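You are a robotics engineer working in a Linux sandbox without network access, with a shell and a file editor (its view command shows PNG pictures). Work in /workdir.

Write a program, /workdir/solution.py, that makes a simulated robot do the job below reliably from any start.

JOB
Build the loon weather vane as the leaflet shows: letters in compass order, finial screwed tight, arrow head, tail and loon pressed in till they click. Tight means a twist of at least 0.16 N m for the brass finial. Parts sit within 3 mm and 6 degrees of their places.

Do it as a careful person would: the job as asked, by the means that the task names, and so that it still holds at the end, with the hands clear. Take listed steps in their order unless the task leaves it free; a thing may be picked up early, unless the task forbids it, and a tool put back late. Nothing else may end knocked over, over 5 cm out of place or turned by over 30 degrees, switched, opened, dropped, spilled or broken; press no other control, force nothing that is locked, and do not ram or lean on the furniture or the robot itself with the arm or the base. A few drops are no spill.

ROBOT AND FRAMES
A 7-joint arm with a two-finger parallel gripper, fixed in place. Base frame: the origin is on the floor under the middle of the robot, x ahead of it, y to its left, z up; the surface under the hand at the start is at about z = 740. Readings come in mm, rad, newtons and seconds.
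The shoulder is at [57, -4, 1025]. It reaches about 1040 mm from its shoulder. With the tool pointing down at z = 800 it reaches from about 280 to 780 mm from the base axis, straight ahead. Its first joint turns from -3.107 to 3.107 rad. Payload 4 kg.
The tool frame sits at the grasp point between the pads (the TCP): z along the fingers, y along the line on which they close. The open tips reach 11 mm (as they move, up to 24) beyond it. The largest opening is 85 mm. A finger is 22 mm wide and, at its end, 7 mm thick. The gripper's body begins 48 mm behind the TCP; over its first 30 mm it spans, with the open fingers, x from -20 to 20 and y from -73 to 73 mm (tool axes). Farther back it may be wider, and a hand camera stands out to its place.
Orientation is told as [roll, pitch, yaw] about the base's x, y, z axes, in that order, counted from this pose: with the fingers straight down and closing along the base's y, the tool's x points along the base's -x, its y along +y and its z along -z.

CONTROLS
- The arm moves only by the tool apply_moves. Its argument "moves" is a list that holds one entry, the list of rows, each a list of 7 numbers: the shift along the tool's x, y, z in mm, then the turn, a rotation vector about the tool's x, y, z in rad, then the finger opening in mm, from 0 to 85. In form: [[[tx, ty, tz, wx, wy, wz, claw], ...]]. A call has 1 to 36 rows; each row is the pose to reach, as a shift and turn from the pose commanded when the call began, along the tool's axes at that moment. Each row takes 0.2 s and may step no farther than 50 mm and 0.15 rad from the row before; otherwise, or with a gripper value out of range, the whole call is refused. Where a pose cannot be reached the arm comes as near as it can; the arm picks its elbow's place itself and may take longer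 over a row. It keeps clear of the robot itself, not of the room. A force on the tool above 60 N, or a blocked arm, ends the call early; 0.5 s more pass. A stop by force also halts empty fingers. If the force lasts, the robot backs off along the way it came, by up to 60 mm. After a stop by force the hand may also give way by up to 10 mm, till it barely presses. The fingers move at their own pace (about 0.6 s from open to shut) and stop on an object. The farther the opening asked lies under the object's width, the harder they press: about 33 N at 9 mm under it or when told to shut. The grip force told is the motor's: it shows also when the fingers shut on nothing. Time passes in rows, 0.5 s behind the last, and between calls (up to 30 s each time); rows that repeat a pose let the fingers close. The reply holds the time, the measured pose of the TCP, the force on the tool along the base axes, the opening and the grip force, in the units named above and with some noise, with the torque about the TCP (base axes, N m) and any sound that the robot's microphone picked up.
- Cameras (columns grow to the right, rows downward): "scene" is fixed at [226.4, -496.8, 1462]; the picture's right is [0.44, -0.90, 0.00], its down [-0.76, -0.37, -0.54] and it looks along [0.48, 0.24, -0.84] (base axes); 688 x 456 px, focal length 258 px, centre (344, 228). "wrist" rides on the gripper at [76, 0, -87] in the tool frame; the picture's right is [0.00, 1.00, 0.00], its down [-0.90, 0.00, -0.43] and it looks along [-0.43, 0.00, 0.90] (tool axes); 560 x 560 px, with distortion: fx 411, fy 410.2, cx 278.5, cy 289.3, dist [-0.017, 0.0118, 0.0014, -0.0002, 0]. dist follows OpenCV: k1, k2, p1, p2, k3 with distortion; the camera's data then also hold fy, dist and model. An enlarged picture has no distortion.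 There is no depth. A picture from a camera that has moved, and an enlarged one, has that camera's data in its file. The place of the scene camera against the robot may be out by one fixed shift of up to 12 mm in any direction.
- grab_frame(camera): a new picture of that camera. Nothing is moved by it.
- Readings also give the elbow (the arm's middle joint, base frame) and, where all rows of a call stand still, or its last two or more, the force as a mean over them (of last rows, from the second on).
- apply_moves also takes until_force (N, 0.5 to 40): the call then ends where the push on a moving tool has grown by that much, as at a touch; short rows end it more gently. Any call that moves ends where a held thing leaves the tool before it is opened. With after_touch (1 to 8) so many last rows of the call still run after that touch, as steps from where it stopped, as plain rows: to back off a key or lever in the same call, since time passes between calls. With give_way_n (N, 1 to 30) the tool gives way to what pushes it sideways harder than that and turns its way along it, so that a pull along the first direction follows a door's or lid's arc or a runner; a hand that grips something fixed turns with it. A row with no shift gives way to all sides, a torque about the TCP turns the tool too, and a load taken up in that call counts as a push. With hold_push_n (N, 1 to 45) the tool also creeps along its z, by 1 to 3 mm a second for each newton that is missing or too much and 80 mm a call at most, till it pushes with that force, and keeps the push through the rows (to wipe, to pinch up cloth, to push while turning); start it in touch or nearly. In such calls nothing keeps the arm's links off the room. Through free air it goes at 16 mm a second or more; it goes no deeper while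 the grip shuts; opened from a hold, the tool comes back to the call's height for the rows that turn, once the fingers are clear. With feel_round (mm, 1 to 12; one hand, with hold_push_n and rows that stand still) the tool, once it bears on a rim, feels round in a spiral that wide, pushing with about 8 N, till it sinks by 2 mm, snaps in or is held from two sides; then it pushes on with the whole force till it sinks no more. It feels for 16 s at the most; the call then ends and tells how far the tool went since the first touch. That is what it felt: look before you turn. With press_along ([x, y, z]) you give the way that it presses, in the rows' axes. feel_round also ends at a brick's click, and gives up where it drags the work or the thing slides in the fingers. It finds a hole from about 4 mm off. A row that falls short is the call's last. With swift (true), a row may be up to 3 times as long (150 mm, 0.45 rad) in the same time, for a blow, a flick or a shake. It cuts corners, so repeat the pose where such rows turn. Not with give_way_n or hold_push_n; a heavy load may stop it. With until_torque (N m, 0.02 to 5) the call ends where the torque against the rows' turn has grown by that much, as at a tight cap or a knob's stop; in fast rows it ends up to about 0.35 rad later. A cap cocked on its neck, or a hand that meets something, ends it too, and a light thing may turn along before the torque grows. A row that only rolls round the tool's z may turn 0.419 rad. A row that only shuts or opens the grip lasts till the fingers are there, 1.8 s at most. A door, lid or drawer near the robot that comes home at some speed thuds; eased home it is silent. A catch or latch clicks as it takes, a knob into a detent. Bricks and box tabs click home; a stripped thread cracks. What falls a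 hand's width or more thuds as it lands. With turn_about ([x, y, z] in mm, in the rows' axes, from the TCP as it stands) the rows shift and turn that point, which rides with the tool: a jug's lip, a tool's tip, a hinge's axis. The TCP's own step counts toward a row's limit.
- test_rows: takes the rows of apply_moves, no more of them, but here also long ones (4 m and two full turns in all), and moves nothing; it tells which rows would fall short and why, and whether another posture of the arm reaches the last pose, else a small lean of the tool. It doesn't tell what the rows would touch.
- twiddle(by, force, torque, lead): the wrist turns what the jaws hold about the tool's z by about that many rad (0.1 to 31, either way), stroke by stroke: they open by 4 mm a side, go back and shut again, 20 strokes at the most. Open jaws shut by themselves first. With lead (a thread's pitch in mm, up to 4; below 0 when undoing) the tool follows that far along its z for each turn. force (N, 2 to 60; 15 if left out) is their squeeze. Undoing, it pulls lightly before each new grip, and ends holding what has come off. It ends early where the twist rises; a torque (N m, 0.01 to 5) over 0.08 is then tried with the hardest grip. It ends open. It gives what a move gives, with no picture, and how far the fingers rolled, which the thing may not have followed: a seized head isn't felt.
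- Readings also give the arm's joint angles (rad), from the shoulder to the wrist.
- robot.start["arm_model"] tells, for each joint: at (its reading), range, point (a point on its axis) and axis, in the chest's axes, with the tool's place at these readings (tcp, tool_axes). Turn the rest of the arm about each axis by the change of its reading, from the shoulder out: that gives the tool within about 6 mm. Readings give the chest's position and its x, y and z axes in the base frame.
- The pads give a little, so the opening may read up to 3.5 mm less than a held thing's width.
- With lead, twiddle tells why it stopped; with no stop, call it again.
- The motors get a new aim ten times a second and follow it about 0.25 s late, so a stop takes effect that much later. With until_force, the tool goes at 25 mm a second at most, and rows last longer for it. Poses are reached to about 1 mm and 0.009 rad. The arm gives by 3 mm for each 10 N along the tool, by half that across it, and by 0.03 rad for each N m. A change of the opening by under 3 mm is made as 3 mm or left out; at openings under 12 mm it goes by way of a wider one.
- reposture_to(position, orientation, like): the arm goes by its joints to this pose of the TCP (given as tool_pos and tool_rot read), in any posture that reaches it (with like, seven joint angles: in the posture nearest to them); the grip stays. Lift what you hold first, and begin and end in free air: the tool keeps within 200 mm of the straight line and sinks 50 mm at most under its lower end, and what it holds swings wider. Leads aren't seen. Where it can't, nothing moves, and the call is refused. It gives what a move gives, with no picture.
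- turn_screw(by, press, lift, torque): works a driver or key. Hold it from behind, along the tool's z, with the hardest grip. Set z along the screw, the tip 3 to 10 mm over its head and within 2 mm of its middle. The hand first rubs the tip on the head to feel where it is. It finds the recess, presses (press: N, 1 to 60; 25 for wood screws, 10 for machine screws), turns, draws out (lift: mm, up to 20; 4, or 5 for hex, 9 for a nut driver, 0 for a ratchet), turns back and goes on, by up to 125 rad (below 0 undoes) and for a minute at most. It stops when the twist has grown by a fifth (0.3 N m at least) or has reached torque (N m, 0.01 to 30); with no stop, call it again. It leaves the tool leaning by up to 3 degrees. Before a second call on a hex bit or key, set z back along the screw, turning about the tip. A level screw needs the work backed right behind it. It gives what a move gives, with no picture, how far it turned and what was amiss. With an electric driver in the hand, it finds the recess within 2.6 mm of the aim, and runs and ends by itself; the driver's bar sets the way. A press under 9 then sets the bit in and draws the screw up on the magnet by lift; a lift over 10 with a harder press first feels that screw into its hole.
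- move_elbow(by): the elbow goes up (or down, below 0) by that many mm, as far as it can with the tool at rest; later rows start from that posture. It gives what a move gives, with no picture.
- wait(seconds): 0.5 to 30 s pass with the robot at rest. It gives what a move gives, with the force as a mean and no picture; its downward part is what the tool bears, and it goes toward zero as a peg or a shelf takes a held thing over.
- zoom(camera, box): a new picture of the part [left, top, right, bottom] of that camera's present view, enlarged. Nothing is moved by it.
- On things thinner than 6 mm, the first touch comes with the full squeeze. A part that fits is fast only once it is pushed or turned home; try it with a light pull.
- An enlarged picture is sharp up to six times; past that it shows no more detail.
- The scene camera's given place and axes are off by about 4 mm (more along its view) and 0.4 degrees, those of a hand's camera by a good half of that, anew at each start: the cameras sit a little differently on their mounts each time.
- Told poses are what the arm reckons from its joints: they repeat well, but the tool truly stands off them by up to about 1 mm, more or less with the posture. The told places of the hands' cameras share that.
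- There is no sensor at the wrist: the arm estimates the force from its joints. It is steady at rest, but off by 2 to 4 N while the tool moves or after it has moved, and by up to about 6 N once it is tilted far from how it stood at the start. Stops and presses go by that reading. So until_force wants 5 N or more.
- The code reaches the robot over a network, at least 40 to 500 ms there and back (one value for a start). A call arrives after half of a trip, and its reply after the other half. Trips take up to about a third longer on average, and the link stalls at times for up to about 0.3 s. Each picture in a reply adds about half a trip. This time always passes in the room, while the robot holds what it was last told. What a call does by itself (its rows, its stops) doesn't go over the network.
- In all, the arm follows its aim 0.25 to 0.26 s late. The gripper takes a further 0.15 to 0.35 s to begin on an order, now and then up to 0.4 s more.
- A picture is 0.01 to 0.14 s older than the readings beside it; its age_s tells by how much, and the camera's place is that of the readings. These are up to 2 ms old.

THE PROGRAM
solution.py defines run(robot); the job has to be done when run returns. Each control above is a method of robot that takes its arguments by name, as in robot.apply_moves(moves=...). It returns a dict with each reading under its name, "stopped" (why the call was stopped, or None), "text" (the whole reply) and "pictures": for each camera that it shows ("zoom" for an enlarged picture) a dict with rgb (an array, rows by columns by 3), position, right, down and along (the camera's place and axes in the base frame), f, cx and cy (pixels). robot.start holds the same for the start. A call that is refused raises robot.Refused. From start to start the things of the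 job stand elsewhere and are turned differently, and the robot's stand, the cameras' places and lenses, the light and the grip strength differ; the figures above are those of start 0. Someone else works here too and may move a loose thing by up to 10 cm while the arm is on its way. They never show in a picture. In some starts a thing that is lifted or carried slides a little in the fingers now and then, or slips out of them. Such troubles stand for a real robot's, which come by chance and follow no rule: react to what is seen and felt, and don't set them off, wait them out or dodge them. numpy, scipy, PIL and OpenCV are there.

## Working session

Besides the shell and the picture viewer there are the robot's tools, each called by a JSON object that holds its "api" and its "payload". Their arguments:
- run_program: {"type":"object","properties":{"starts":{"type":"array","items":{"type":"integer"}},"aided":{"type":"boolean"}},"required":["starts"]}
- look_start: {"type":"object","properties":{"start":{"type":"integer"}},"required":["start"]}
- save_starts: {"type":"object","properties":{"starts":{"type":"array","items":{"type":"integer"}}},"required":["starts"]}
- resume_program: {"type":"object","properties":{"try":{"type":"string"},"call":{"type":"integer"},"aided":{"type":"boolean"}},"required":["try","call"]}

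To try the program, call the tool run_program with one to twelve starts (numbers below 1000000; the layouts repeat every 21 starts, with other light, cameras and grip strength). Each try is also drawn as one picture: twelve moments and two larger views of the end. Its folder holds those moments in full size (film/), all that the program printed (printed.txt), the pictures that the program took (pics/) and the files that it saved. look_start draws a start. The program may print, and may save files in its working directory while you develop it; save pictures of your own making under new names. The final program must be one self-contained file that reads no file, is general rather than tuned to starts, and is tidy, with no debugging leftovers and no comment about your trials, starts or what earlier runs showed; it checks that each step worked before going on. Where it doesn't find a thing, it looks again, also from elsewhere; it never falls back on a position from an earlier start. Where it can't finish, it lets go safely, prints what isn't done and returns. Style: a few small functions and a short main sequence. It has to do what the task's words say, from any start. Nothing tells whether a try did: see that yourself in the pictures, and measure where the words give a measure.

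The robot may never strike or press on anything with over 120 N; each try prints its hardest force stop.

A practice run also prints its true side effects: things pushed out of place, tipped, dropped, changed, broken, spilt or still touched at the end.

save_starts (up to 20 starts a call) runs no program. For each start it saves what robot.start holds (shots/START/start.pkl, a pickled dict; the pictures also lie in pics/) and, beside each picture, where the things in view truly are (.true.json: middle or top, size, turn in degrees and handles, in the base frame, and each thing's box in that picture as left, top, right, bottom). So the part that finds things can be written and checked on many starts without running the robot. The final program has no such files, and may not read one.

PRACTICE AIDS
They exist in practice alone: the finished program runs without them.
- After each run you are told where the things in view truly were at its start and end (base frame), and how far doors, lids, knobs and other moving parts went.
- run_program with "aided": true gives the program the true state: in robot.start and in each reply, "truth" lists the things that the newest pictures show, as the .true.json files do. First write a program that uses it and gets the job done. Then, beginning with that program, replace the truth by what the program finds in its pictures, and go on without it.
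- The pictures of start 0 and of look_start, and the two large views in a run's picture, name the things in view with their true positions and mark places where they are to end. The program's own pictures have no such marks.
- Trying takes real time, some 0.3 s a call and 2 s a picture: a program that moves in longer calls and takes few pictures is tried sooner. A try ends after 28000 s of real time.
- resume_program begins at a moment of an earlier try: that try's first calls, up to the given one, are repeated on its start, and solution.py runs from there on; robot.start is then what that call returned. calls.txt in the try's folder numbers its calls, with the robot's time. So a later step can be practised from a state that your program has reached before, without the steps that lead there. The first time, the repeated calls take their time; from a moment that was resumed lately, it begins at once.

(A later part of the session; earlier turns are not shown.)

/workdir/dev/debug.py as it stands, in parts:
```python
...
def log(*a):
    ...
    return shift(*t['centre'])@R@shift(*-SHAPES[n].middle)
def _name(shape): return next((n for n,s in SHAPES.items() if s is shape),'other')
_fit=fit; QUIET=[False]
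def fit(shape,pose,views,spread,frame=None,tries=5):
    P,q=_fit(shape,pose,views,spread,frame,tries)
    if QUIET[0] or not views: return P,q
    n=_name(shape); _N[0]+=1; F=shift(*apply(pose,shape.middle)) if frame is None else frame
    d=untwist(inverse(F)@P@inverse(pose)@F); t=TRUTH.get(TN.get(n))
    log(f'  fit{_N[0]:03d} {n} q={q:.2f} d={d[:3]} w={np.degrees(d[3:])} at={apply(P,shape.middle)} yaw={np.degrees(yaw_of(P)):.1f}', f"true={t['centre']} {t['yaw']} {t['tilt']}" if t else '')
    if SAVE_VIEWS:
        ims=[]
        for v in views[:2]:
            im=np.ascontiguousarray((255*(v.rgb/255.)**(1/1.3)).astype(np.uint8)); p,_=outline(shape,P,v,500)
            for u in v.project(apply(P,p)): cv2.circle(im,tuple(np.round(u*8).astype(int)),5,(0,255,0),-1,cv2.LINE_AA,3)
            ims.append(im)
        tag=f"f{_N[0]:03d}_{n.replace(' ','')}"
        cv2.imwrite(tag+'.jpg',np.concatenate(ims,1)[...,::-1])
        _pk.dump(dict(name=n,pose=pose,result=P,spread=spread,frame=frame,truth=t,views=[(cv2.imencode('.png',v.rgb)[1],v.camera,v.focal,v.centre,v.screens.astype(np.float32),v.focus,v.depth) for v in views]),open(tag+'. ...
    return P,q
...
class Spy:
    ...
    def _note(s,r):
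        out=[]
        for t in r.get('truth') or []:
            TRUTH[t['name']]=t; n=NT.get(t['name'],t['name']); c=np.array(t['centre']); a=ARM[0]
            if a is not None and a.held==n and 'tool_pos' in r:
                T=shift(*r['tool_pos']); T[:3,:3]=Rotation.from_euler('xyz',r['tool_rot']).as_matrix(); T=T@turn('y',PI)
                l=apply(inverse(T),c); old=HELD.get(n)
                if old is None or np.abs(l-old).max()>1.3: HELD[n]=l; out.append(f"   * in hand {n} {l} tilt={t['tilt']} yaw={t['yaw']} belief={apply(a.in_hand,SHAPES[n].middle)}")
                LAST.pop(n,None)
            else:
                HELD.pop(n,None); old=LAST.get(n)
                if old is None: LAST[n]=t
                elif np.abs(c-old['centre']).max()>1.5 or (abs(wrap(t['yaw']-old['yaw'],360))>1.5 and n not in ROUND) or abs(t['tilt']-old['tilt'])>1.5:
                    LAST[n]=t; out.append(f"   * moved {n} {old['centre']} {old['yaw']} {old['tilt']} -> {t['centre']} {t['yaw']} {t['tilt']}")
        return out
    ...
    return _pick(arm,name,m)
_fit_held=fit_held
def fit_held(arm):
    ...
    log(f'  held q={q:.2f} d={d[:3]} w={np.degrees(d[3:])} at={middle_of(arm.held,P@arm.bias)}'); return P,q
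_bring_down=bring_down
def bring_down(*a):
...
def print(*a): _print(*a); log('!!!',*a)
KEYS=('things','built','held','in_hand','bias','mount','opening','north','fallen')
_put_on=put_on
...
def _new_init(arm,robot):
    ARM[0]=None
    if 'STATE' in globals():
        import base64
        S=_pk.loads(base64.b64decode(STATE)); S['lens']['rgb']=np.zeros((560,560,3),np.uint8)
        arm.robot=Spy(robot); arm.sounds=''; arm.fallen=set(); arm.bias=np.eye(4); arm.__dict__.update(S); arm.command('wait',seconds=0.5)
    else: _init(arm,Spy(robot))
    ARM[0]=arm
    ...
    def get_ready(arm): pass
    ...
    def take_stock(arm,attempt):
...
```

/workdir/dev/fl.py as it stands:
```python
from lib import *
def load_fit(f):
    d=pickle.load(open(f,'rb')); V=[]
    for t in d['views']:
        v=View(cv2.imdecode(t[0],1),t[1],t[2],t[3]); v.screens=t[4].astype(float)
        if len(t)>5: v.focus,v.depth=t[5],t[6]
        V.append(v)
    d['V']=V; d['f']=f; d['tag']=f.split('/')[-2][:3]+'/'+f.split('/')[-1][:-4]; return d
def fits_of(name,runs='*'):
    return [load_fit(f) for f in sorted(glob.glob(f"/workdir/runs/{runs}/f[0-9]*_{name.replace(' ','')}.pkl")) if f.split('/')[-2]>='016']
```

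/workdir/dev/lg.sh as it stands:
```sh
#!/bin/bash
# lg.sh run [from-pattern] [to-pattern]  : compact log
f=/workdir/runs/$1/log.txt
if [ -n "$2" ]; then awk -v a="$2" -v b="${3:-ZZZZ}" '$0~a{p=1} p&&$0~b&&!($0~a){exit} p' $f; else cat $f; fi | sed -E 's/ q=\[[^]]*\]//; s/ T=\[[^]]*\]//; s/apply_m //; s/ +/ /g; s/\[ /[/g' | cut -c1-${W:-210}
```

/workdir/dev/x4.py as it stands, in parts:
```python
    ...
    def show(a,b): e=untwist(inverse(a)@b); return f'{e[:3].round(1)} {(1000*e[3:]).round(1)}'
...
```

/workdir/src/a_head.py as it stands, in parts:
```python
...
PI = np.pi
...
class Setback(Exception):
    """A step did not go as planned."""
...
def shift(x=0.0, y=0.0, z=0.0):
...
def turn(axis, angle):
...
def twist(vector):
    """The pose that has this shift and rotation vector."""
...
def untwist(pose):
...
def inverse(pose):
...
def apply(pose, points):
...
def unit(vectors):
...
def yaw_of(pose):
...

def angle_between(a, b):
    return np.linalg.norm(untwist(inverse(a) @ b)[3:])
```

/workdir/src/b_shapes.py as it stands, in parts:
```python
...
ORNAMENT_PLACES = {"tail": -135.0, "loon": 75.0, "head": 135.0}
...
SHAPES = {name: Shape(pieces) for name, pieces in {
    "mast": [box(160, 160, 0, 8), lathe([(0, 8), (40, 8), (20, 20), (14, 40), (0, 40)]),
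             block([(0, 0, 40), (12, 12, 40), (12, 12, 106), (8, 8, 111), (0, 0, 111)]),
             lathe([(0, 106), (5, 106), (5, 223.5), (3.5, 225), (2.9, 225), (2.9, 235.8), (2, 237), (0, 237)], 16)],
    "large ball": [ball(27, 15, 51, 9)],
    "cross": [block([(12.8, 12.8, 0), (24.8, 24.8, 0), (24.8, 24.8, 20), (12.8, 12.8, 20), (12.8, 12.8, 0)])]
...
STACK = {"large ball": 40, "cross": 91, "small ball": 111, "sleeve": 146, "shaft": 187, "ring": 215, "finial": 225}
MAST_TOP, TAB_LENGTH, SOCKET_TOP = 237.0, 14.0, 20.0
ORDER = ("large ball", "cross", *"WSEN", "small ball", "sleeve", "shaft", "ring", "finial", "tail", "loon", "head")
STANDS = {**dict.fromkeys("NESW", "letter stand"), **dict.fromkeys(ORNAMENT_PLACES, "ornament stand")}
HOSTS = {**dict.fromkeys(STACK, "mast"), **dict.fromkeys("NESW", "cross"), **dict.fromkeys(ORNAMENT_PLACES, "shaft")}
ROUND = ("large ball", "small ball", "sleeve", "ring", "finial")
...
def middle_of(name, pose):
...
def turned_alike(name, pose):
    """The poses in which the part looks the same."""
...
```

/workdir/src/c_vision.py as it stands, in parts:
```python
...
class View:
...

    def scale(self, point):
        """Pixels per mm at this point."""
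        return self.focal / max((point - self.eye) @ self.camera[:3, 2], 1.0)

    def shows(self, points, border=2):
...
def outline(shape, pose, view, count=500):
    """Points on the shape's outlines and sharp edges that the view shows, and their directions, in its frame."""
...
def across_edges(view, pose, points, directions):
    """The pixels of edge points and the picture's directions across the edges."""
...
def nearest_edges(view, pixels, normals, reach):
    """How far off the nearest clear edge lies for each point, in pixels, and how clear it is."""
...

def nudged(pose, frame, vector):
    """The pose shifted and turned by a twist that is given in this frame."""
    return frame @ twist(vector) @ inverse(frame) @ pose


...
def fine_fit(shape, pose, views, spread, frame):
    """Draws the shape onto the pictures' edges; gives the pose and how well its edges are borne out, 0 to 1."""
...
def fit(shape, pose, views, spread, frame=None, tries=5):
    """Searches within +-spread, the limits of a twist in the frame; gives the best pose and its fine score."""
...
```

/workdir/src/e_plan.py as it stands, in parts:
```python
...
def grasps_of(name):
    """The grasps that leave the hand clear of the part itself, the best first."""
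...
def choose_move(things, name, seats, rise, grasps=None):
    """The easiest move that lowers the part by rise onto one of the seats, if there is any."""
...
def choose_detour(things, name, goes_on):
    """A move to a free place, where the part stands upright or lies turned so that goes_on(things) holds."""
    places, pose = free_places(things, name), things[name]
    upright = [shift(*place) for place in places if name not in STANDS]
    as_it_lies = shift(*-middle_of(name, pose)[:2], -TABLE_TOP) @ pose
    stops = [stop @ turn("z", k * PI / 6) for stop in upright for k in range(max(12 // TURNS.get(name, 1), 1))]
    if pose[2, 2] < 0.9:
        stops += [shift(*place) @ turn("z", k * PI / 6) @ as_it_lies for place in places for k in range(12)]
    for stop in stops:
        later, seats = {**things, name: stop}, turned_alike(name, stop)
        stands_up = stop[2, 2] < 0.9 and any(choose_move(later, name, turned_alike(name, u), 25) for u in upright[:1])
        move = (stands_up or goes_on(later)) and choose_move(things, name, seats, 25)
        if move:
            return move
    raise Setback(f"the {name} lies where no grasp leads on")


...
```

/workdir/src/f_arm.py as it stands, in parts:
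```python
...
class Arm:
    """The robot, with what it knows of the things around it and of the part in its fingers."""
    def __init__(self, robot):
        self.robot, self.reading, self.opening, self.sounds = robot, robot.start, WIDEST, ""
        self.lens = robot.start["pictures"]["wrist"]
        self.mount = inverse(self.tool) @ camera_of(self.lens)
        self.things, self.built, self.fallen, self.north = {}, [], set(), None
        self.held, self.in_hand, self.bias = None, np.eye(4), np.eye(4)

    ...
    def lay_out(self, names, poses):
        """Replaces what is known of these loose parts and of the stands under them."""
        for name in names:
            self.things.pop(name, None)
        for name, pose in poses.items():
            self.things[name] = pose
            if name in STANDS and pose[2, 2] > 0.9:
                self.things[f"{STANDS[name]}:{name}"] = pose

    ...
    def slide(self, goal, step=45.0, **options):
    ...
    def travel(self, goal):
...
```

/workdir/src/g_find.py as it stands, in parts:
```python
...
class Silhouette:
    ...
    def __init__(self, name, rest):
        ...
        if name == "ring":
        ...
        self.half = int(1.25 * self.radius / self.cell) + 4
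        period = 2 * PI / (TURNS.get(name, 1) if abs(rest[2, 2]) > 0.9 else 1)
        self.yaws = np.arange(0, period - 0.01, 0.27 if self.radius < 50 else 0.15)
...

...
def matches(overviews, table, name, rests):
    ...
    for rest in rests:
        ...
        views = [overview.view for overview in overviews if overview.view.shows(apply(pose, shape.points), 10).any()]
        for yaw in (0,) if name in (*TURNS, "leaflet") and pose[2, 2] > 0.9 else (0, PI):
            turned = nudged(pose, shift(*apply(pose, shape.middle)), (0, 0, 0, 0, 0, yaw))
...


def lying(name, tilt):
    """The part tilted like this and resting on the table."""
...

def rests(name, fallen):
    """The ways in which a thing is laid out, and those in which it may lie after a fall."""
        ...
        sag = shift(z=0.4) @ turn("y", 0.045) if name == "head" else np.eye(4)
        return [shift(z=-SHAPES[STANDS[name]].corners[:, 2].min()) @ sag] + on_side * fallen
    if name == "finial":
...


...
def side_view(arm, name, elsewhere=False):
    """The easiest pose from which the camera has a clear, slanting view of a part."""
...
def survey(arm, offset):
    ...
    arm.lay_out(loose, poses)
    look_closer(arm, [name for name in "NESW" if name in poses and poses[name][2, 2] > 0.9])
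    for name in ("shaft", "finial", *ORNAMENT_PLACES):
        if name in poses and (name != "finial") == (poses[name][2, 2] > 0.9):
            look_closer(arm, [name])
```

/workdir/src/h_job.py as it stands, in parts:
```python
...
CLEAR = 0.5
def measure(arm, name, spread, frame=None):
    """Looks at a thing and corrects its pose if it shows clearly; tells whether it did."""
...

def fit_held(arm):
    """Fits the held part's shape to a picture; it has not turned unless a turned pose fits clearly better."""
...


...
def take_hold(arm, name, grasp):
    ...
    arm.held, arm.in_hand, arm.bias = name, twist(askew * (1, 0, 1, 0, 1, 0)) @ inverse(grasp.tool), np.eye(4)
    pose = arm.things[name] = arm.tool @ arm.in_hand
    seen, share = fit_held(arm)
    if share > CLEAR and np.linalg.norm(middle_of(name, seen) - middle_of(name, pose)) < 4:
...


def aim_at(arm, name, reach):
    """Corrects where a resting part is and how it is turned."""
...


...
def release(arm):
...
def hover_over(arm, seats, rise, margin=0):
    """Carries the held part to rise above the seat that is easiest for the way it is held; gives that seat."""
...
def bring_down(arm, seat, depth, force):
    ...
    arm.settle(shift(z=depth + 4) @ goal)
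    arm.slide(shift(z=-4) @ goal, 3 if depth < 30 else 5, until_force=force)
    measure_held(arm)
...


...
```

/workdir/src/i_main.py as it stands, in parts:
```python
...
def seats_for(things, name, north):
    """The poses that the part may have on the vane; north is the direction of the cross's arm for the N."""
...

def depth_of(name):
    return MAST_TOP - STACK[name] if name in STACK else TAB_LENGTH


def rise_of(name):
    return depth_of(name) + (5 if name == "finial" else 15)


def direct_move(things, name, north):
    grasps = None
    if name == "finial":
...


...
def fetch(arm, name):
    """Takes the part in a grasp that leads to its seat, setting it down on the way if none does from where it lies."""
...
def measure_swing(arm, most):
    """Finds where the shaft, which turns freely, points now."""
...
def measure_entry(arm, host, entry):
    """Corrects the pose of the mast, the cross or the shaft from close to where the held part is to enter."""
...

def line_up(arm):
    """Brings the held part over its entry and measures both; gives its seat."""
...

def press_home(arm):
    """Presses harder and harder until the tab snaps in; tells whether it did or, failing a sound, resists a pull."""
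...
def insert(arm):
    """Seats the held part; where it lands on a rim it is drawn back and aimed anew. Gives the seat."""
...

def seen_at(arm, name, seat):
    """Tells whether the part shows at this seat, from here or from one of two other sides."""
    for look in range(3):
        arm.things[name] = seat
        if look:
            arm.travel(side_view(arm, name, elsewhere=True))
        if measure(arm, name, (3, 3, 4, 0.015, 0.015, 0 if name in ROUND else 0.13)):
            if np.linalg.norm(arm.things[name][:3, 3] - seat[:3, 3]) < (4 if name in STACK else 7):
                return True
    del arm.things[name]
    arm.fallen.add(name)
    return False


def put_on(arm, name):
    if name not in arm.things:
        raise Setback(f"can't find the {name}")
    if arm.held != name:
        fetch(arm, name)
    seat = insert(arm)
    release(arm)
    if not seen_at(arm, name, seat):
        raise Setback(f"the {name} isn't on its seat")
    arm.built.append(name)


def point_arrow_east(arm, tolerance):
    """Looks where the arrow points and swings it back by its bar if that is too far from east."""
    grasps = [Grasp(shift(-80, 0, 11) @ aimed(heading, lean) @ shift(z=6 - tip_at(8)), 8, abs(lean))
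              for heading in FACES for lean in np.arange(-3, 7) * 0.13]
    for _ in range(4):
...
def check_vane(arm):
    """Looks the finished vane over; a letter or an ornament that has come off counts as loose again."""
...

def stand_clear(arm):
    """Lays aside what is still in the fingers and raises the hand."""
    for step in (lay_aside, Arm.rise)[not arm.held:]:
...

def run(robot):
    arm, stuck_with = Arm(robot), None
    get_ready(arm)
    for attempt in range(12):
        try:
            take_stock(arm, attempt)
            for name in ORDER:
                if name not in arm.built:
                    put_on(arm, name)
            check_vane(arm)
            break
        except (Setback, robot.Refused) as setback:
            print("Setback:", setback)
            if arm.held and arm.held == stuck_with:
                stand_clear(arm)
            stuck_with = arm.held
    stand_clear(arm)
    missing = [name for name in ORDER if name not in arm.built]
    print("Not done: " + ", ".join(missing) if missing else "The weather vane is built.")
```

View /tmp/m.png

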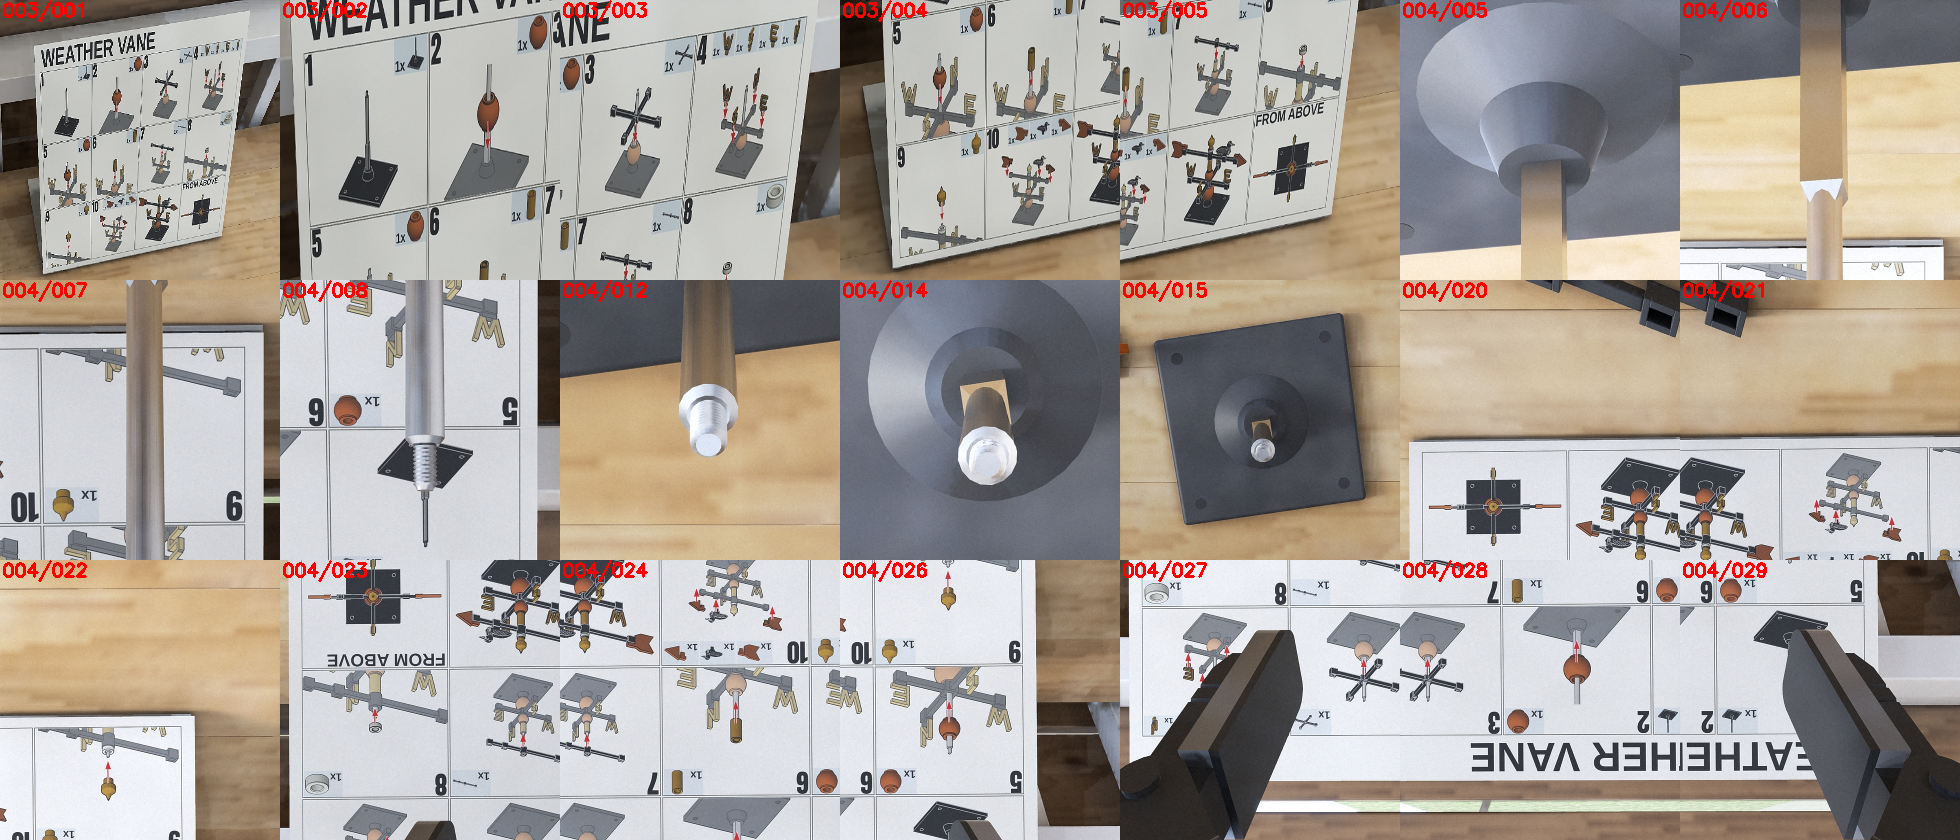

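```bash
cd /workdir && python - <<'E'
def sub(f,a,b,n=1):
    s=open(f).read(); assert s.count(a)>=1,(f,a); open(f,'w').write(s.replace(a,b,n))
sub('src/b_shapes.py','"finial", "tail", "loon", "head")','"finial", "head", "tail", "loon")')
f='src/c_vision.py'
sub(f,'''    def scale(self, point):
        """Pixels per mm at this point."""
        return self.focal / max((point - self.eye) @ self.camera[:3, 2], 1.0)''','''    def scale(self, points):
        """Pixels per mm at these points."""
        return self.focal / np.maximum((points - self.eye) @ self.camera[:3, 2], 1.0)''')
sub(f,'''def nudged(pose, frame, vector):''','''class Tracing:
    """A shape's edges just where one picture shows them; those that run across the picture count most."""

    def __init__(self, shape, pose, view):
        points, directions = outline(shape, pose, view)
        pixels, normals = across_edges(view, pose, points, directions)
        scales, camera = view.scale(apply(pose, points)), inverse(pose) @ view.camera
        offsets, clarity = nearest_edges(view, pixels, normals, 0.7 * scales.mean())
        points = points + (normals * (offsets / scales)[:, None]) @ camera[:3, :2].T
        lengths = 0.1 * directions * (0.25 + np.abs(normals[:, 1:])) * (clarity[:, None] > 0.3)
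        sights = unit(camera[:3, 3] - points)
        self.edges = np.stack([points - lengths, points + lengths, sights, -sights], 1)
        self.triangles, self.middle, self.radius = np.empty((0, 3, 3)), shape.middle, shape.radius


def nudged(pose, frame, vector):''')
E
cd dev; cat > t9.py <<'E'
from fl import *
import sys
def tool_of(d): return d['frame']@shift(z=-12)
for run,n in (('020_start2','tail'),('020_start2','loon'),('020_start2','head'),('019_start2','finial'),('017_start2','W'),('017_start2','S'),('017_start2','N'),('017_start2','cross'),('017_start2','shaft'),('017_start2','ring'),('017_start2','sleeve'),('017_start2','small ball'),('016_start2','large ball')):
    D=[d for d in fits_of(n,run) if d['spread'][0]==7 and d['spread'][4]==.65]
    if not D: continue
    d=D[0]; ih=inverse(tool_of(d))@d['pose']; T=Tracing(SHAPES[n],d['pose'] if run[:3]=='020' else d['result'],d['V'][0])
    if run[:3]!='020': ih=inverse(tool_of(d))@d['result']
    for d in D[:8]:
        P=tool_of(d)@ih; F=d['frame']; t0=time.time()
        k,qk=fine_fit(T,P,d['V'],np.array([.1,.3,.1,.003,.002,.003]),F); s,qs=fit(T,P,d['V'],d['spread'],F)
        e=untwist(inverse(F)@s@inverse(P)@F)
        print(d['tag'],f'kept {qk:.2f} slid {qs:.2f}',e[[0,1,2]].round(1),np.degrees(e[4]).round(1),f'{time.time()-t0:.1f}s')
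E
python t9.py
```

```text
020/f003_tail kept 0.98 slid 0.99 [0. 0. 0.] -0.1 0.4s
020/f004_tail kept 0.79 slid 0.85 [ 0.2 -0.  -1.3] 1.7 0.4s
020/f006_tail kept 0.77 slid 0.83 [ 0.2  0.  -1.4] 1.6 0.4s
020/f008_tail kept 0.81 slid 0.84 [ 0.2 -0.  -0.1] -2.5 0.4s
020/f009_tail kept 0.79 slid 0.88 [ 0.2 -0.1  0. ] -3.4 0.4s
020/f013_loon kept 0.97 slid 0.97 [-0. -0. -0.] 0.0 0.3s
020/f014_loon kept 0.86 slid 0.86 [ 0.  -0.  -0.1] 0.1 0.3s
020/f016_loon kept 0.83 slid 0.85 [ 0.1 -0.  -0.1] -0.3 0.3s
020/f018_loon kept 0.85 slid 0.85 [-0. -0. -0.] -0.3 0.3s
020/f019_loon kept 0.83 slid 0.83 [ 0.1 -0.  -0.1] -0.1 0.3s
020/f023_head kept 0.96 slid 0.96 [-0.  0.  0.] -0.0 0.3s
020/f024_head kept 0.88 slid 0.88 [ 0.2  0.  -0.1] -0.0 0.3s
020/f026_head kept 0.83 slid 0.86 [-0.6  0.   0.7] -0.1 0.3s
020/f028_head kept 0.82 slid 0.84 [-1.2  0.   1.5] -0.3 0.3s
020/f029_head kept 0.76 slid 0.85 [ 0.5 -0.  -0.3] -1.3 0.2s
020/f030_head kept 0.68 slid 0.87 [0.3 0.  0.2] -2.7 0.3s
020/f032_head kept 0.73 slid 0.91 [-0.   0.   0.4] -2.6 0.3s
020/f035_head kept 0.65 slid 0.81 [ 0.7  0.  -0.5] -2.5 0.3s
019/f003_finial kept 0.99 slid 0.99 [-0. -0.  0.] 0.0 0.3s
019/f004_finial kept 0.90 slid 0.92 [-0.1 -0.   0. ] 0.5 0.3s
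019/f005_finial kept 0.91 slid 0.93 [-0.1 -0.   0. ] 0.2 0.3s
019/f008_finial kept 0.30 slid 0.54 [-1.8  0.  -6. ] -1.6 0.3s
019/f010_finial kept 0.40 slid 0.56 [-2.3  0.  -5.4] 0.4 0.3s
019/f011_finial kept 0.43 slid 0.54 [-2.   0.  -5.5] -2.4 0.4s
017/f010_W kept 0.99 slid 0.99 [ 0. -0. -0.] 0.0 0.3s
017/f012_W kept 0.88 slid 0.89 [-0.   0.   0.2] 0.1 0.4s
017/f013_W kept 0.88 slid 0.89 [0.1 0.  0.1] -0.0 0.4s
017/f017_S kept 0.99 slid 0.99 [ 0.2 -0.  -0.3] -0.1 0.3s
017/f019_S kept 0.97 slid 0.97 [-0.2 -0.   0.4] 0.2 0.4s
017/f020_S kept 0.96 slid 0.96 [-0.3 -0.   0.5] 0.2 0.4s
017/f031_N kept 0.99 slid 0.99 [ 0.  0. -0.] -0.0 0.3s
017/f033_N kept 0.96 slid 0.96 [ 0. -0. -0.] -0.0 0.4s
017/f034_N kept 0.93 slid 0.94 [-0.1 -0.   0. ] -0.2 0.4s
017/f003_cross kept 0.99 slid 0.99 [-0.  0. -0.] 0.0 0.5s
017/f005_cross kept 0.90 slid 0.91 [-0.1 -0.  -0.1] 0.2 1.0s
017/f006_cross kept 0.88 slid 0.89 [-0.1  0.  -0. ] 0.2 0.7s
017/f052_shaft kept 0.97 slid 0.98 [ 0. -0. -0.] 0.0 0.5s
017/f054_shaft kept 0.81 slid 0.81 [-0.  0.  0.] -0.0 0.9s
017/f055_shaft kept 0.80 slid 0.81 [ 0.   0.  -0.1] 0.1 0.8s
017/f059_ring kept 0.94 slid 0.94 [ 0.  0. -0.] 0.0 0.3s
017/f061_ring kept 0.93 slid 0.93 [-0.1  0.   0.1] -0.0 0.3s
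017/f062_ring kept 0.95 slid 0.95 [-0.  0.  0.] 0.0 0.4s
017/f045_sleeve kept 0.99 slid 0.99 [-0.  0.  0.] -0.0 0.3s
017/f047_sleeve kept 0.96 slid 0.97 [ 0.1 -0.  -0.1] -0.0 0.3s
017/f048_sleeve kept 0.94 slid 0.95 [-0.1 -0.   0. ] 0.1 0.3s
017/f038_smallball kept 0.99 slid 0.99 [-0.  0.  0.] -0.0 0.2s
017/f040_smallball kept 0.95 slid 0.95 [ 0.1  0.  -0.1] 0.2 0.3s
017/f041_smallball kept 0.95 slid 0.95 [ 0.1 -0.  -0.2] 0.1 0.3s
016/f046_largeball kept 0.99 slid 0.99 [ 0.  0. -0.] 0.0 0.3s
016/f048_largeball kept 0.92 slid 0.92 [ 0.  -0.  -0.1] -0.2 0.3s
016/f049_largeball kept 0.94 slid 0.94 [ 0.1 -0.  -0.1] 0.1 0.3s
```

```bash
cd /workdir && python - <<'E'
def sub(f,a,b,n=1):
    s=open(f).read(); assert s.count(a)>=1,(f,a); open(f,'w').write(s.replace(a,b) if n==0 else s.replace(a,b,n))
def cut(f,a,b,new):
    s=open(f).read(); i=s.index(a); j=s.index(b,i); open(f,'w').write(s[:i]+new+s[j:])
sub('src/a_head.py','''def angle_between(''','''def upright(pose):
    return pose[2, 2] > 0.99


def angle_between(''')
f='src/e_plan.py'
sub(f,'''    upright = [shift(*place) for place in places if name not in STANDS]''','''    standing = [shift(*place) for place in places if name not in STANDS]''')
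sub(f,'for stop in upright for k','for stop in standing for k')
sub(f,'if pose[2, 2] < 0.9:','if not upright(pose):')
sub(f,'stop[2, 2] < 0.9 and any(choose_move(later, name, turned_alike(name, u), 25) for u in upright[:1])','not upright(stop) and any(choose_move(later, name, turned_alike(name, s), 25) for s in standing[:1])')
f='src/f_arm.py'
sub(f,'pose[2, 2] > 0.9','upright(pose)')
sub(f,'self.held, self.in_hand, self.bias = None, np.eye(4), np.eye(4)','self.held, self.in_hand, self.tracing = None, None, None')
f='src/g_find.py'
sub(f,'abs(rest[2, 2]) > 0.9','upright(rest)')
sub(f,'and pose[2, 2] > 0.9 else (0, PI)','and upright(pose) else (0, PI)')
sub(f,'poses[name][2, 2] > 0.9])','upright(poses[name])])')
sub(f,'== (poses[name][2, 2] > 0.9)','== upright(poses[name])')
sub(f,'''def rests(name, fallen):''','''def on_edges(name):
    """The ways in which a flat part can stand on a long side of its outline."""
    hull = ConvexHull(SHAPES[name].corners[:, ::2].round(1))
    return [lying(name, turn("y", np.arctan2(x, -z))) for (x, z, _), ends in zip(hull.equations, hull.points[hull.simplices])
            if np.linalg.norm(ends[1] - ends[0]) > 28]


def rests(name, fallen):''')
sub(f,'@ sag] + on_side * fallen','@ sag] + (on_side + on_edges(name)) * fallen')
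f='src/h_job.py'
cut(f,'def fit_held(arm):','def aim_at(','''def view_held(arm):
    name, shape = arm.held, SHAPES[arm.held]
    if shape.radius > 100:
        return arm.look(apply(arm.tool, (0, 0, 12)), 130, name)
    return arm.look(middle_of(name, arm.things[name]), 2 * shape.radius + 25, name)


def refit_held(arm, shape, view, least, margin):
    """Takes the held part to have slid if that fits the picture better by the margin; tells whether it shows."""
    pose, pads, rolls = arm.things[arm.held], arm.tool @ shift(z=12), 0.1 if "ball" in arm.held else 0.003
    unmoved = fine_fit(shape, pose, [view], np.array([0.1, 0.3, 0.1, 0.003, 0.002, 0.003]), pads)[1]
    pose, share = fit(shape, pose, [view], (7, 0.3, 7, rolls, 0.65, rolls), pads)
    if share > max(unmoved + margin, least):
        arm.things[arm.held], arm.in_hand = pose, inverse(arm.tool) @ pose
    return max(unmoved, share) > least


def measure_held(arm):
    """Finds how the part lies between the pads now; tells whether it shows."""
    view = view_held(arm)
    return refit_held(arm, arm.tracing, view, 0.6, 0.08) or refit_held(arm, SHAPES[arm.held], view, CLEAR, 0.15)


def take_hold(arm, name, grasp):
    """Notes how the part lies between the pads and traces its edges, by which a later slide will show."""
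    askew = untwist(inverse(arm.tool) @ arm.things[name] @ grasp.tool)
    arm.held, arm.in_hand = name, twist(askew * (1, 0, 1, 0, 1, 0)) @ inverse(grasp.tool)
    arm.things[name] = arm.tool @ arm.in_hand
    view = view_held(arm)
    seen = refit_held(arm, SHAPES[name], view, CLEAR, 0.2)
    arm.tracing = Tracing(SHAPES[name], arm.things[name], view) if seen else SHAPES[name]


''')
sub(f,'''    pose = arm.things[name]
    if not measure(arm, name, (reach, reach, 0, 0, 0, 0 if name in ROUND and pose[2, 2] > 0.9 else 0.1)):''','''    if not measure(arm, name, (reach, reach, 0, 0, 0, 0 if name in ROUND and upright(arm.things[name]) else 0.1)):''')
sub(f,'arm.slide(shift(z=-4) @ goal,','arm.slide(shift(z=-7) @ goal,')
sub(f,'3 if depth < 30 else 5','3 if depth < 45 else 5')
f='src/i_main.py'
cut(f,'def depth_of(name):','def direct_move','''def depth_of(name):
    """How far above its seat a part can first meet the vane."""
    return MAST_TOP - STACK[name] if name in STACK else {"head": 35, "tail": 31}.get(name, TAB_LENGTH + 4)


def rise_of(name):
    return depth_of(name) + (5 if name == "finial" else 12)


''')
cut(f,'def line_up(arm):','def press_home','''def level_seats(arm):
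    """The held part's seats, upright and at the height that they have when nothing tips in its play."""
    host = HOSTS[arm.held]
    height = arm.things["mast"][2, 3] + (STACK[arm.held] if host == "mast" else STACK[host] + SOCKET_TOP)
    return [shift(*seat[:2, 3], height) @ turn("z", yaw_of(seat)) for seat in seats_for(arm.things, arm.held, arm.north)]


def line_up(arm):
    """Brings the held part over its entry and measures both; gives its seat."""
    name, host = arm.held, HOSTS[arm.held]
    hover_over(arm, level_seats(arm), rise_of(name), 20)
    if host == "shaft":
        measure_swing(arm, 0.45)
    seat = hover_over(arm, level_seats(arm), rise_of(name))
    measure_entry(arm, host, apply(seat, (0, 0, depth_of(name) if host == "mast" else 0)))
    measure_held(arm)
    return min(level_seats(arm), key=lambda pose: angle_between(pose, seat))


''')
cut(f,'def seen_at(','def point_arrow_east','''def seen_at(arm, name, seat):
    """Tells whether the part shows at this seat, from here or from one of two other sides."""
    spread = (2, 2, 3) if name in STACK else (4, 4, 7)
    for look in range(3):
        arm.things[name] = seat
        if look:
            arm.travel(side_view(arm, name, elsewhere=True))
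        seen = measure(arm, name, (*spread, 0.015, 0.015, 0 if name in ROUND else 0.1))
        if seen and abs(arm.things[name][2, 3] - seat[2, 3]) < spread[2] + 1:
            arm.things[name] = arm.things[name] if name in STACK else seat
            return True
    del arm.things[name]
    arm.fallen.add(name)
    return False


def put_on(arm, name):
    if name not in arm.things:
        raise Setback(f"can't find the {name}")
    if arm.held != name:
        fetch(arm, name)
    seat = insert(arm)
    release(arm)
    arm.things[name] = seat if name in STACK else seats_for(arm.things, name, arm.north)[0]
    if name not in ORNAMENT_PLACES and not seen_at(arm, name, arm.things[name]):
        raise Setback(f"the {name} isn't on its seat")
    arm.built.append(name)


''')
cut(f,'def run(robot):','    stand_clear(arm)\n    missing','''def run(robot):
    arm, setbacks, stuck_with = Arm(robot), [], None
    get_ready(arm)
    while len(setbacks) < 14 and setbacks[-3:].count(setbacks[-1:] and setbacks[-1]) < 3:
        try:
            take_stock(arm, len(setbacks))
            for name in ORDER:
                if name not in arm.built:
                    put_on(arm, name)
            check_vane(arm)
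            break
        except (Setback, robot.Refused) as setback:
            print("Setback:", setback)
            setbacks.append(str(setback))
            if arm.held and arm.held == stuck_with:
                stand_clear(arm)
            stuck_with = arm.held
''')
f='dev/debug.py'
cut(f,'_fit_held=fit_held','_bring_down=','''_refit=refit_held
def refit_held(arm,shape,view,least,margin):
    old=arm.in_hand; r=_refit(arm,shape,view,least,margin)
    if arm.in_hand is not old:
        d=untwist(shift(z=-12)@arm.in_hand@inverse(old)@shift(z=12)); log(f'  SLID d={d[:3]} w={np.degrees(d[3:])} belief={apply(arm.in_hand,SHAPES[arm.held].middle)}')
    if not r: log('  NOT SEEN')
    return r
''')
sub(f,"'in_hand','bias','mount'","'in_hand','mount'")
sub(f," arm.bias=np.eye(4); arm.__dict__.update(S);"," arm.__dict__.update(S); arm.tracing=SHAPES.get(arm.held);")
sub(f,"def _name(shape): return next((n for n,s in SHAPES.items() if s is shape),'other')","def _name(shape): return next((n for n,s in SHAPES.items() if s.middle is shape.middle),'other')")
sub(f,"np.abs(l-old).max()>1.3","np.abs(l-old).max()>1.8")
sub(f,"dict(name=n,pose=pose,","dict(name=n,edges=shape.edges if isinstance(shape,Tracing) else None,pose=pose,")
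E
dev/build.sh state debug; cd dev; python - <<'E'
from lib import *
for n in STANDS: print(n,[(round(np.degrees(untwist(p)[4])),round(p[2,3],1)) for p in on_edges(n)])
for n in ('tail','loon','head'): print(n,[(g.width,round(g.cost,1)) for g in grasps_of(n) if g.width>20][:3],len(grasps_of(n)))
E
```

```text
1718 solution.py
N [(-90, np.float64(17.0)), (90, np.float64(17.0)), (180, np.float64(47.0))]
E [(-90, np.float64(17.0)), (90, np.float64(17.0)), (180, np.float64(47.0))]
S [(90, np.float64(17.0)), (180, np.float64(47.0)), (-90, np.float64(17.0))]
W [(-77, np.float64(11.6)), (77, np.float64(11.6)), (180, np.float64(47.7))]
tail [(-90, np.float64(66.0)), (0, np.float64(35.0)), (180, np.float64(15.0)), (169, np.float64(9.5))]
loon [(-33, np.float64(14.3)), (-151, np.float64(35.1)), (54, np.float64(14.6)), (51, np.float64(12.8))]
head [(27, np.float64(31.9)), (153, np.float64(17.7))]
tail [(75, np.float64(3.0)), (75, np.float64(3.0)), (75, np.float64(3.1))] 250
loon [(74, np.float64(3.3)), (74, np.float64(3.3)), (74, np.float64(3.4))] 296
head [(65, np.float64(3.0)), (65, np.float64(3.0)), (65, np.float64(3.1))] 250
```

{"api": "resume_program", "payload": {"try": "019_start2", "call": 375, "aided": true}}

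```text
start 2: the program ran to its end; ended at 980 s after 99 calls; force stops 0; side effects: none; picture: runs/021_start2/film.png
truly, at the start (base frame, mm): weather vane mast middle [492.0, 305.0, 858.0], turned 98.0 degrees; large copper ball middle [326.0, 175.0, 765.0], turned 170.0 degrees; compass cross middle [604.0, 656.0, 750.0], turned 32.0 degrees; north letter middle [335.0, 475.0, 780.0], turned -90.0 degrees; east letter middle [335.0, 615.0, 780.0], turned -90.0 degrees; south letter middle [335.0, 405.0, 780.0], turned -90.0 degrees; west letter middle [335.0, 545.0, 781.0], turned -90.0 degrees; small copper ball middle [279.0, 19.0, 758.0], turned 119.0 degrees; long brass sleeve middle [335.0, -12.0, 761.0], turned -80.0 degrees; arrow shaft middle [590.0, 5.0, 754.0], turned 68.0 degrees; white bearing ring middle [358.0, 107.0, 744.0], turned -171.0 degrees; brass finial middle [271.0, 411.0, 754.0], turned 60.0 degrees; arrow head middle [468.0, -66.0, 777.0], turned -82.0 degrees; loon figure middle [452.0, 45.0, 804.0], turned -82.0 degrees; arrow tail middle [436.0, 158.0, 776.0], turned -82.0 degrees; letter holder middle [335.0, 510.0, 752.0], turned -90.0 degrees
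truly, at the end (base frame, mm): weather vane mast middle [492.0, 305.0, 858.0], turned 98.0 degrees; large copper ball middle [491.0, 305.0, 805.0], turned -1.0 degrees; compass cross middle [491.0, 305.0, 841.0], turned 98.0 degrees; north letter middle [506.0, 208.0, 866.0], turned -82.0 degrees; east letter middle [394.0, 291.0, 866.0], turned -172.0 degrees; south letter middle [477.0, 402.0, 866.0], turned -81.0 degrees; west letter middle [588.0, 319.0, 867.0], turned -172.0 degrees; small copper ball middle [492.0, 306.0, 869.0], turned 143.0 degrees; long brass sleeve middle [492.0, 305.0, 907.0], turned -162.0 degrees; arrow shaft middle [492.0, 305.0, 941.0], turned -171.0 degrees; white bearing ring middle [492.0, 305.0, 960.0], turned -27.0 degrees; brass finial middle [492.0, 305.0, 989.0], turned -135.0 degrees; arrow head middle [336.0, 280.0, 939.0], turned -171.0 degrees; loon figure middle [417.0, 293.0, 966.0], turned -170.0 degrees; arrow tail middle [653.0, 331.0, 938.0], turned -171.0 degrees; ornament holder middle [451.0, 51.0, 763.0], turned -82.0 degrees
The weather vane is built.
```

```bash
cd /workdir; W=190 dev/lg.sh 021_start2 | grep -E "^ *\*|!!!|GAP|=====|SLID|NOT|fit|until" | grep -v "in hand"; grep -o "'heard.*" runs/021_start2/log.txt
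```

```text
===== head cpu=1
 fit001 head q=0.84 d=[1.38 0.9 0. ] w=[-0. 0. -2.28] at=[467.84 -65.32 777.38] yaw=-81.4 true=[468.0, -66.0, 777.0] -82.0 2
 fit002 head q=0.88 d=[0.03 0.03 0. ] w=[0. 0. -0.11] at=[467.87 -65.29 777.38] yaw=-81.5 true=[468.0, -66.0, 777.0] -82.0 2
#382 t=823 n=11 {'until_force': 10} p=[465. -44.1 811.6] F=[-2.2 -0.4 0.4] g=24.3/0.1 
 fit003 head q=0.79 d=[2.56 -0.07 -3.49] w=[0.01 -1.69 -0.01] at=[468.73 -67.23 780.13] yaw=-81.4 true=[468.0, -66.0, 777.0] -81.0 2
 fit004 head q=0.87 d=[-0.41 0.02 0.38] w=[0. 0.97 0. ] at=[337.16 281.51 1006.47] yaw=-171.5 true=[336.0, 281.0, 1006.0] -171.0 1
 fit005 shaft q=0.84 d=[-0.43 -0.55 0.13] w=[-0.11 0.03 -0.16] at=[491.99 305.28 941.7 ] yaw=-171.5 true=[492.0, 305.0, 941.0] -171.0 0
 fit006 head q=0.85 d=[-0.81 0.03 0.84] w=[0. 0.52 0. ] at=[336.33 281.54 986.03] yaw=-171.6 true=[334.0, 281.0, 987.0] -172.0 0
 fit007 shaft q=0.72 d=[-0.9 -0.12 -0.03] w=[-0.03 0.51 0.04] at=[492.52 304.92 941.53] yaw=-171.5 true=[492.0, 305.0, 941.0] -171.0 0
 fit008 head q=0.87 d=[-1.1 0.05 1.23] w=[0. 0.29 0. ] at=[337. 281.12 985.46] yaw=-171.6 true=[334.0, 281.0, 986.0] -172.0 0
#399 t=856 n=19 {'until_force': 8} p=[359.1 285.3 968.1] F=[-3.8 -0.5 5.3] g=9.9/26.8 
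 * moved shaft [492.0, 305.0, 941.0] -171.0 0 -> [492.0, 305.0, 942.0] -172.0 3
 * moved ring [491.0, 306.0, 960.0] -28.0 0 -> [491.0, 305.0, 960.0] -28.0 3
 fit009 head q=0.85 d=[-0.12 0.03 0.34] w=[0.01 -0.28 -0. ] at=[336.8 282.02 934.21] yaw=-171.6 true=[335.0, 282.0, 935.0] -172.0 0
 GAP -4.9
#401 t=860 n=13 {'until_force': 12} p=[358.4 285.9 967. ] F=[-2.8 -0.7 3.6] g=9.9/27.1 stopped in row 8: the force on the tool changed by as much as was asked; the commanded pose now lies on
===== tail cpu=9
 fit010 tail q=0.86 d=[-0.71 0.94 -0. ] w=[-0. -0. 0.85] at=[435.71 157.69 776. ] yaw=-81.6 true=[436.0, 158.0, 776.0] -82.0 0
 fit011 tail q=0.87 d=[-0. -0.19 -0. ] w=[0. -0. -0.] at=[435.7 157.51 776. ] yaw=-81.6 true=[436.0, 158.0, 776.0] -82.0 0
#411 t=878 n=10 {'until_force': 10} p=[439.5 126.8 811.7] F=[-1. -2.1 0.4] g=23.9/0.0 
 fit012 tail q=0.84 d=[0.22 -0.05 0.79] w=[-0. -3.81 0.01] at=[435.96 156.19 773.32] yaw=-81.6 true=[436.0, 158.0, 776.0] -82.0 0
 fit013 tail q=0.83 d=[0.16 -0.09 -1.37] w=[0. 1.76 -0.03] at=[654.24 329.09 1003.91] yaw=-171.1 true=[654.0, 330.0, 1002.0] -171.0 0
 fit014 shaft q=0.86 d=[0.62 0.03 0.15] w=[0.02 2.22 -0.23] at=[491.04 304.54 941.72] yaw=-171.7 true=[492.0, 305.0, 942.0] -171.0 2
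 fit015 tail q=0.82 d=[0.2 0.03 -0.39] w=[-0. -2.2 0. ] at=[651.94 327.38 979.57] yaw=-171.9 true=[653.0, 328.0, 980.0] -172.0 0
 fit016 shaft q=0.74 d=[-0.16 0.3 -0.01] w=[-0.09 -2.27 0.34] at=[491.45 304.95 941.56] yaw=-171.3 true=[492.0, 305.0, 942.0] -171.0 2
 fit017 tail q=0.83 d=[0.2 0.03 -0.39] w=[-0. -2.26 0. ] at=[652.11 327.28 979.53] yaw=-171.9 true=[653.0, 328.0, 980.0] -172.0 0
#429 t=909 n=18 {'until_force': 8} p=[622.2 325.3 969. ] F=[-2.1 0. 4.3] g=9.9/27.0 
 * moved head [335.0, 281.0, 933.0] -171.0 2 -> [335.0, 280.0, 946.0] -171.0 3
 fit018 tail q=0.86 d=[0.02 -0.06 -0.01] w=[0. 1.64 -0.03] at=[653.78 330.16 933.98] yaw=-171.3 true=[653.0, 330.0, 933.0] -171.0 0
 GAP -4.4
#431 t=912 n=13 {'until_force': 12} p=[622.2 325.9 967.8] F=[-1.4 0.5 2.2] g=9.9/26.8 stopped in row 10: the force on the tool changed by as much as was asked; the commanded pose now lies on
===== loon cpu=16
 fit019 loon q=0.89 d=[0.39 0.42 0. ] w=[-0. -0. 0.25] at=[452.02 44.44 804.5 ] yaw=-81.8 true=[452.0, 45.0, 804.0] -82.0 0
 fit020 loon q=0.90 d=[0.16 -0.14 0. ] w=[-0. -0. -0.04] at=[452.18 44.3 804.5 ] yaw=-81.8 true=[452.0, 45.0, 804.0] -82.0 0
#441 t=930 n=11 {'until_force': 10} p=[452.3 44.6 819. ] F=[-0.6 -0.2 1.6] g=25.8/0.0 
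 fit021 loon q=0.83 d=[-0.29 -0.09 -0.02] w=[-0.03 -0.51 0.05] at=[452.34 44.01 804.53] yaw=-81.9 true=[452.0, 45.0, 805.0] -82.0 0
 fit022 loon q=0.89 d=[0.03 0. -0.03] w=[0.01 0.07 -0.01] at=[415.2 293.09 1017.23] yaw=-171.0 true=[415.0, 294.0, 1017.0] -171.0 0
 fit023 shaft q=0.93 d=[-0. 0.24 -0.03] w=[-0. -0.21 0.29] at=[491.69 304.43 941.53] yaw=-171.1 true=[492.0, 305.0, 942.0] -171.0 2
 fit024 loon q=0.85 d=[0.02 0.01 -0.03] w=[0.01 -0.09 -0.02] at=[417.19 292.69 995.33] yaw=-171.0 true=[417.0, 293.0, 996.0] -171.0 0
 fit025 shaft q=0.65 d=[0.17 -0.7 -0.03] w=[-0.02 -1.9 0.68] at=[491.37 305.34 941.54] yaw=-170.4 true=[492.0, 305.0, 942.0] -171.0 2
 fit026 loon q=0.87 d=[0.03 0.01 -0.04] w=[0.01 -0.08 -0.02] at=[416.89 293.22 995.84] yaw=-170.9 true=[417.0, 293.0, 996.0] -171.0 0
#458 t=958 n=13 {'until_force': 8} p=[416.1 293. 979. ] F=[-2.7 -1.5 2.8] g=12.2/26.7 stopped in row 11: the force on the tool changed by as much as was asked; the commanded pose now lies on
 * moved shaft [492.0, 305.0, 942.0] -172.0 3 -> [492.0, 305.0, 942.0] -171.0 1
 * moved ring [491.0, 305.0, 960.0] -28.0 3 -> [491.0, 305.0, 960.0] -27.0 1
 * moved head [335.0, 280.0, 946.0] -171.0 3 -> [335.0, 280.0, 936.0] -171.0 1
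 * moved tail [653.0, 331.0, 932.0] -171.0 2 -> [653.0, 331.0, 941.0] -171.0 1
 fit027 loon q=0.79 d=[-0.12 0.03 -0.1 ] w=[0.01 0.43 -0.02] at=[415.66 292.76 964.49] yaw=-170.4 true=[416.0, 293.0, 965.0] -170.0 1
 GAP -1.7
 * moved head [335.0, 280.0, 936.0] -171.0 1 -> [336.0, 280.0, 939.0] -171.0 0
 * moved tail [653.0, 331.0, 941.0] -171.0 1 -> [653.0, 331.0, 938.0] -171.0 0
 fit028 shaft q=0.71 d=[-0.19 0.17 -0.03] w=[-0.11 0.05 -0.59] at=[491.86 304.54 941.53] yaw=-171.0 true=[492.0, 305.0, 941.0] -171.0 0
 fit029 N q=0.72 d=[0.15 -0.79 1.25] w=[0.16 0.23 -0.79] at=[505.76 207.91 866.89] yaw=-82.0 true=[506.0, 208.0, 866.0] -82.0 0
 fit030 E q=0.82 d=[-0.93 0.18 -0.82] w=[-0.01 -0.01 0.09] at=[391.81 289.9 859.29] yaw=-171.7 true=[394.0, 291.0, 866.0] -172.0 0
 fit031 S q=0.68 d=[1.88 -2.06 1.55] w=[0.03 0.18 -1.77] at=[478.1 402.96 863.51] yaw=-81.2 true=[477.0, 402.0, 866.0] -81.0 0
 fit032 W q=0.75 d=[1.46 -2.15 0.23] w=[0.24 -0.06 -1.31] at=[590.14 319.3 863.47] yaw=-172.4 true=[588.0, 319.0, 867.0] -172.0 0
 fit033 tail q=0.74 d=[0.02 -0.02 0.44] w=[-0.17 0.11 -0.69] at=[653.36 330.2 938.1 ] yaw=-171.7 true=[653.0, 331.0, 938.0] -171.0 0
 fit034 loon q=0.64 d=[0.65 1.12 -3.83] w=[0.22 -0.14 0.42] at=[417.45 293.67 962.14] yaw=-170.5 true=[417.0, 293.0, 966.0] -170.0 0
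 fit035 head q=0.00 d=[-0. -0. -0.] w=[0. 0. 0.] at=[336.07 279.77 939.41] yaw=-171.0 true=[336.0, 280.0, 939.0] -171.0 0
 fit036 head q=0.81 d=[0.35 -2.33 0.65] w=[-0.05 0.12 3.33] at=[336.43 277.44 940.06] yaw=-167.6 true=[336.0, 280.0, 939.0] -171.0 0
!!! The weather vane is built.
'heard': 'snap', 'stopped in row 8': "the force on the tool changed by as much as was asked; the commanded pose now lies on the row's line, as far along as the tool got"}
'heard': 'snap', 'stopped in row 10': "the force on the tool changed by as much as was asked; the commanded pose now lies on the row's line, as far along as the tool got"}
'heard': 'snap', 'stopped in row 11': "the force on the tool changed by as much as was asked; the commanded pose now lies on the row's line, as far along as the tool got"}
```

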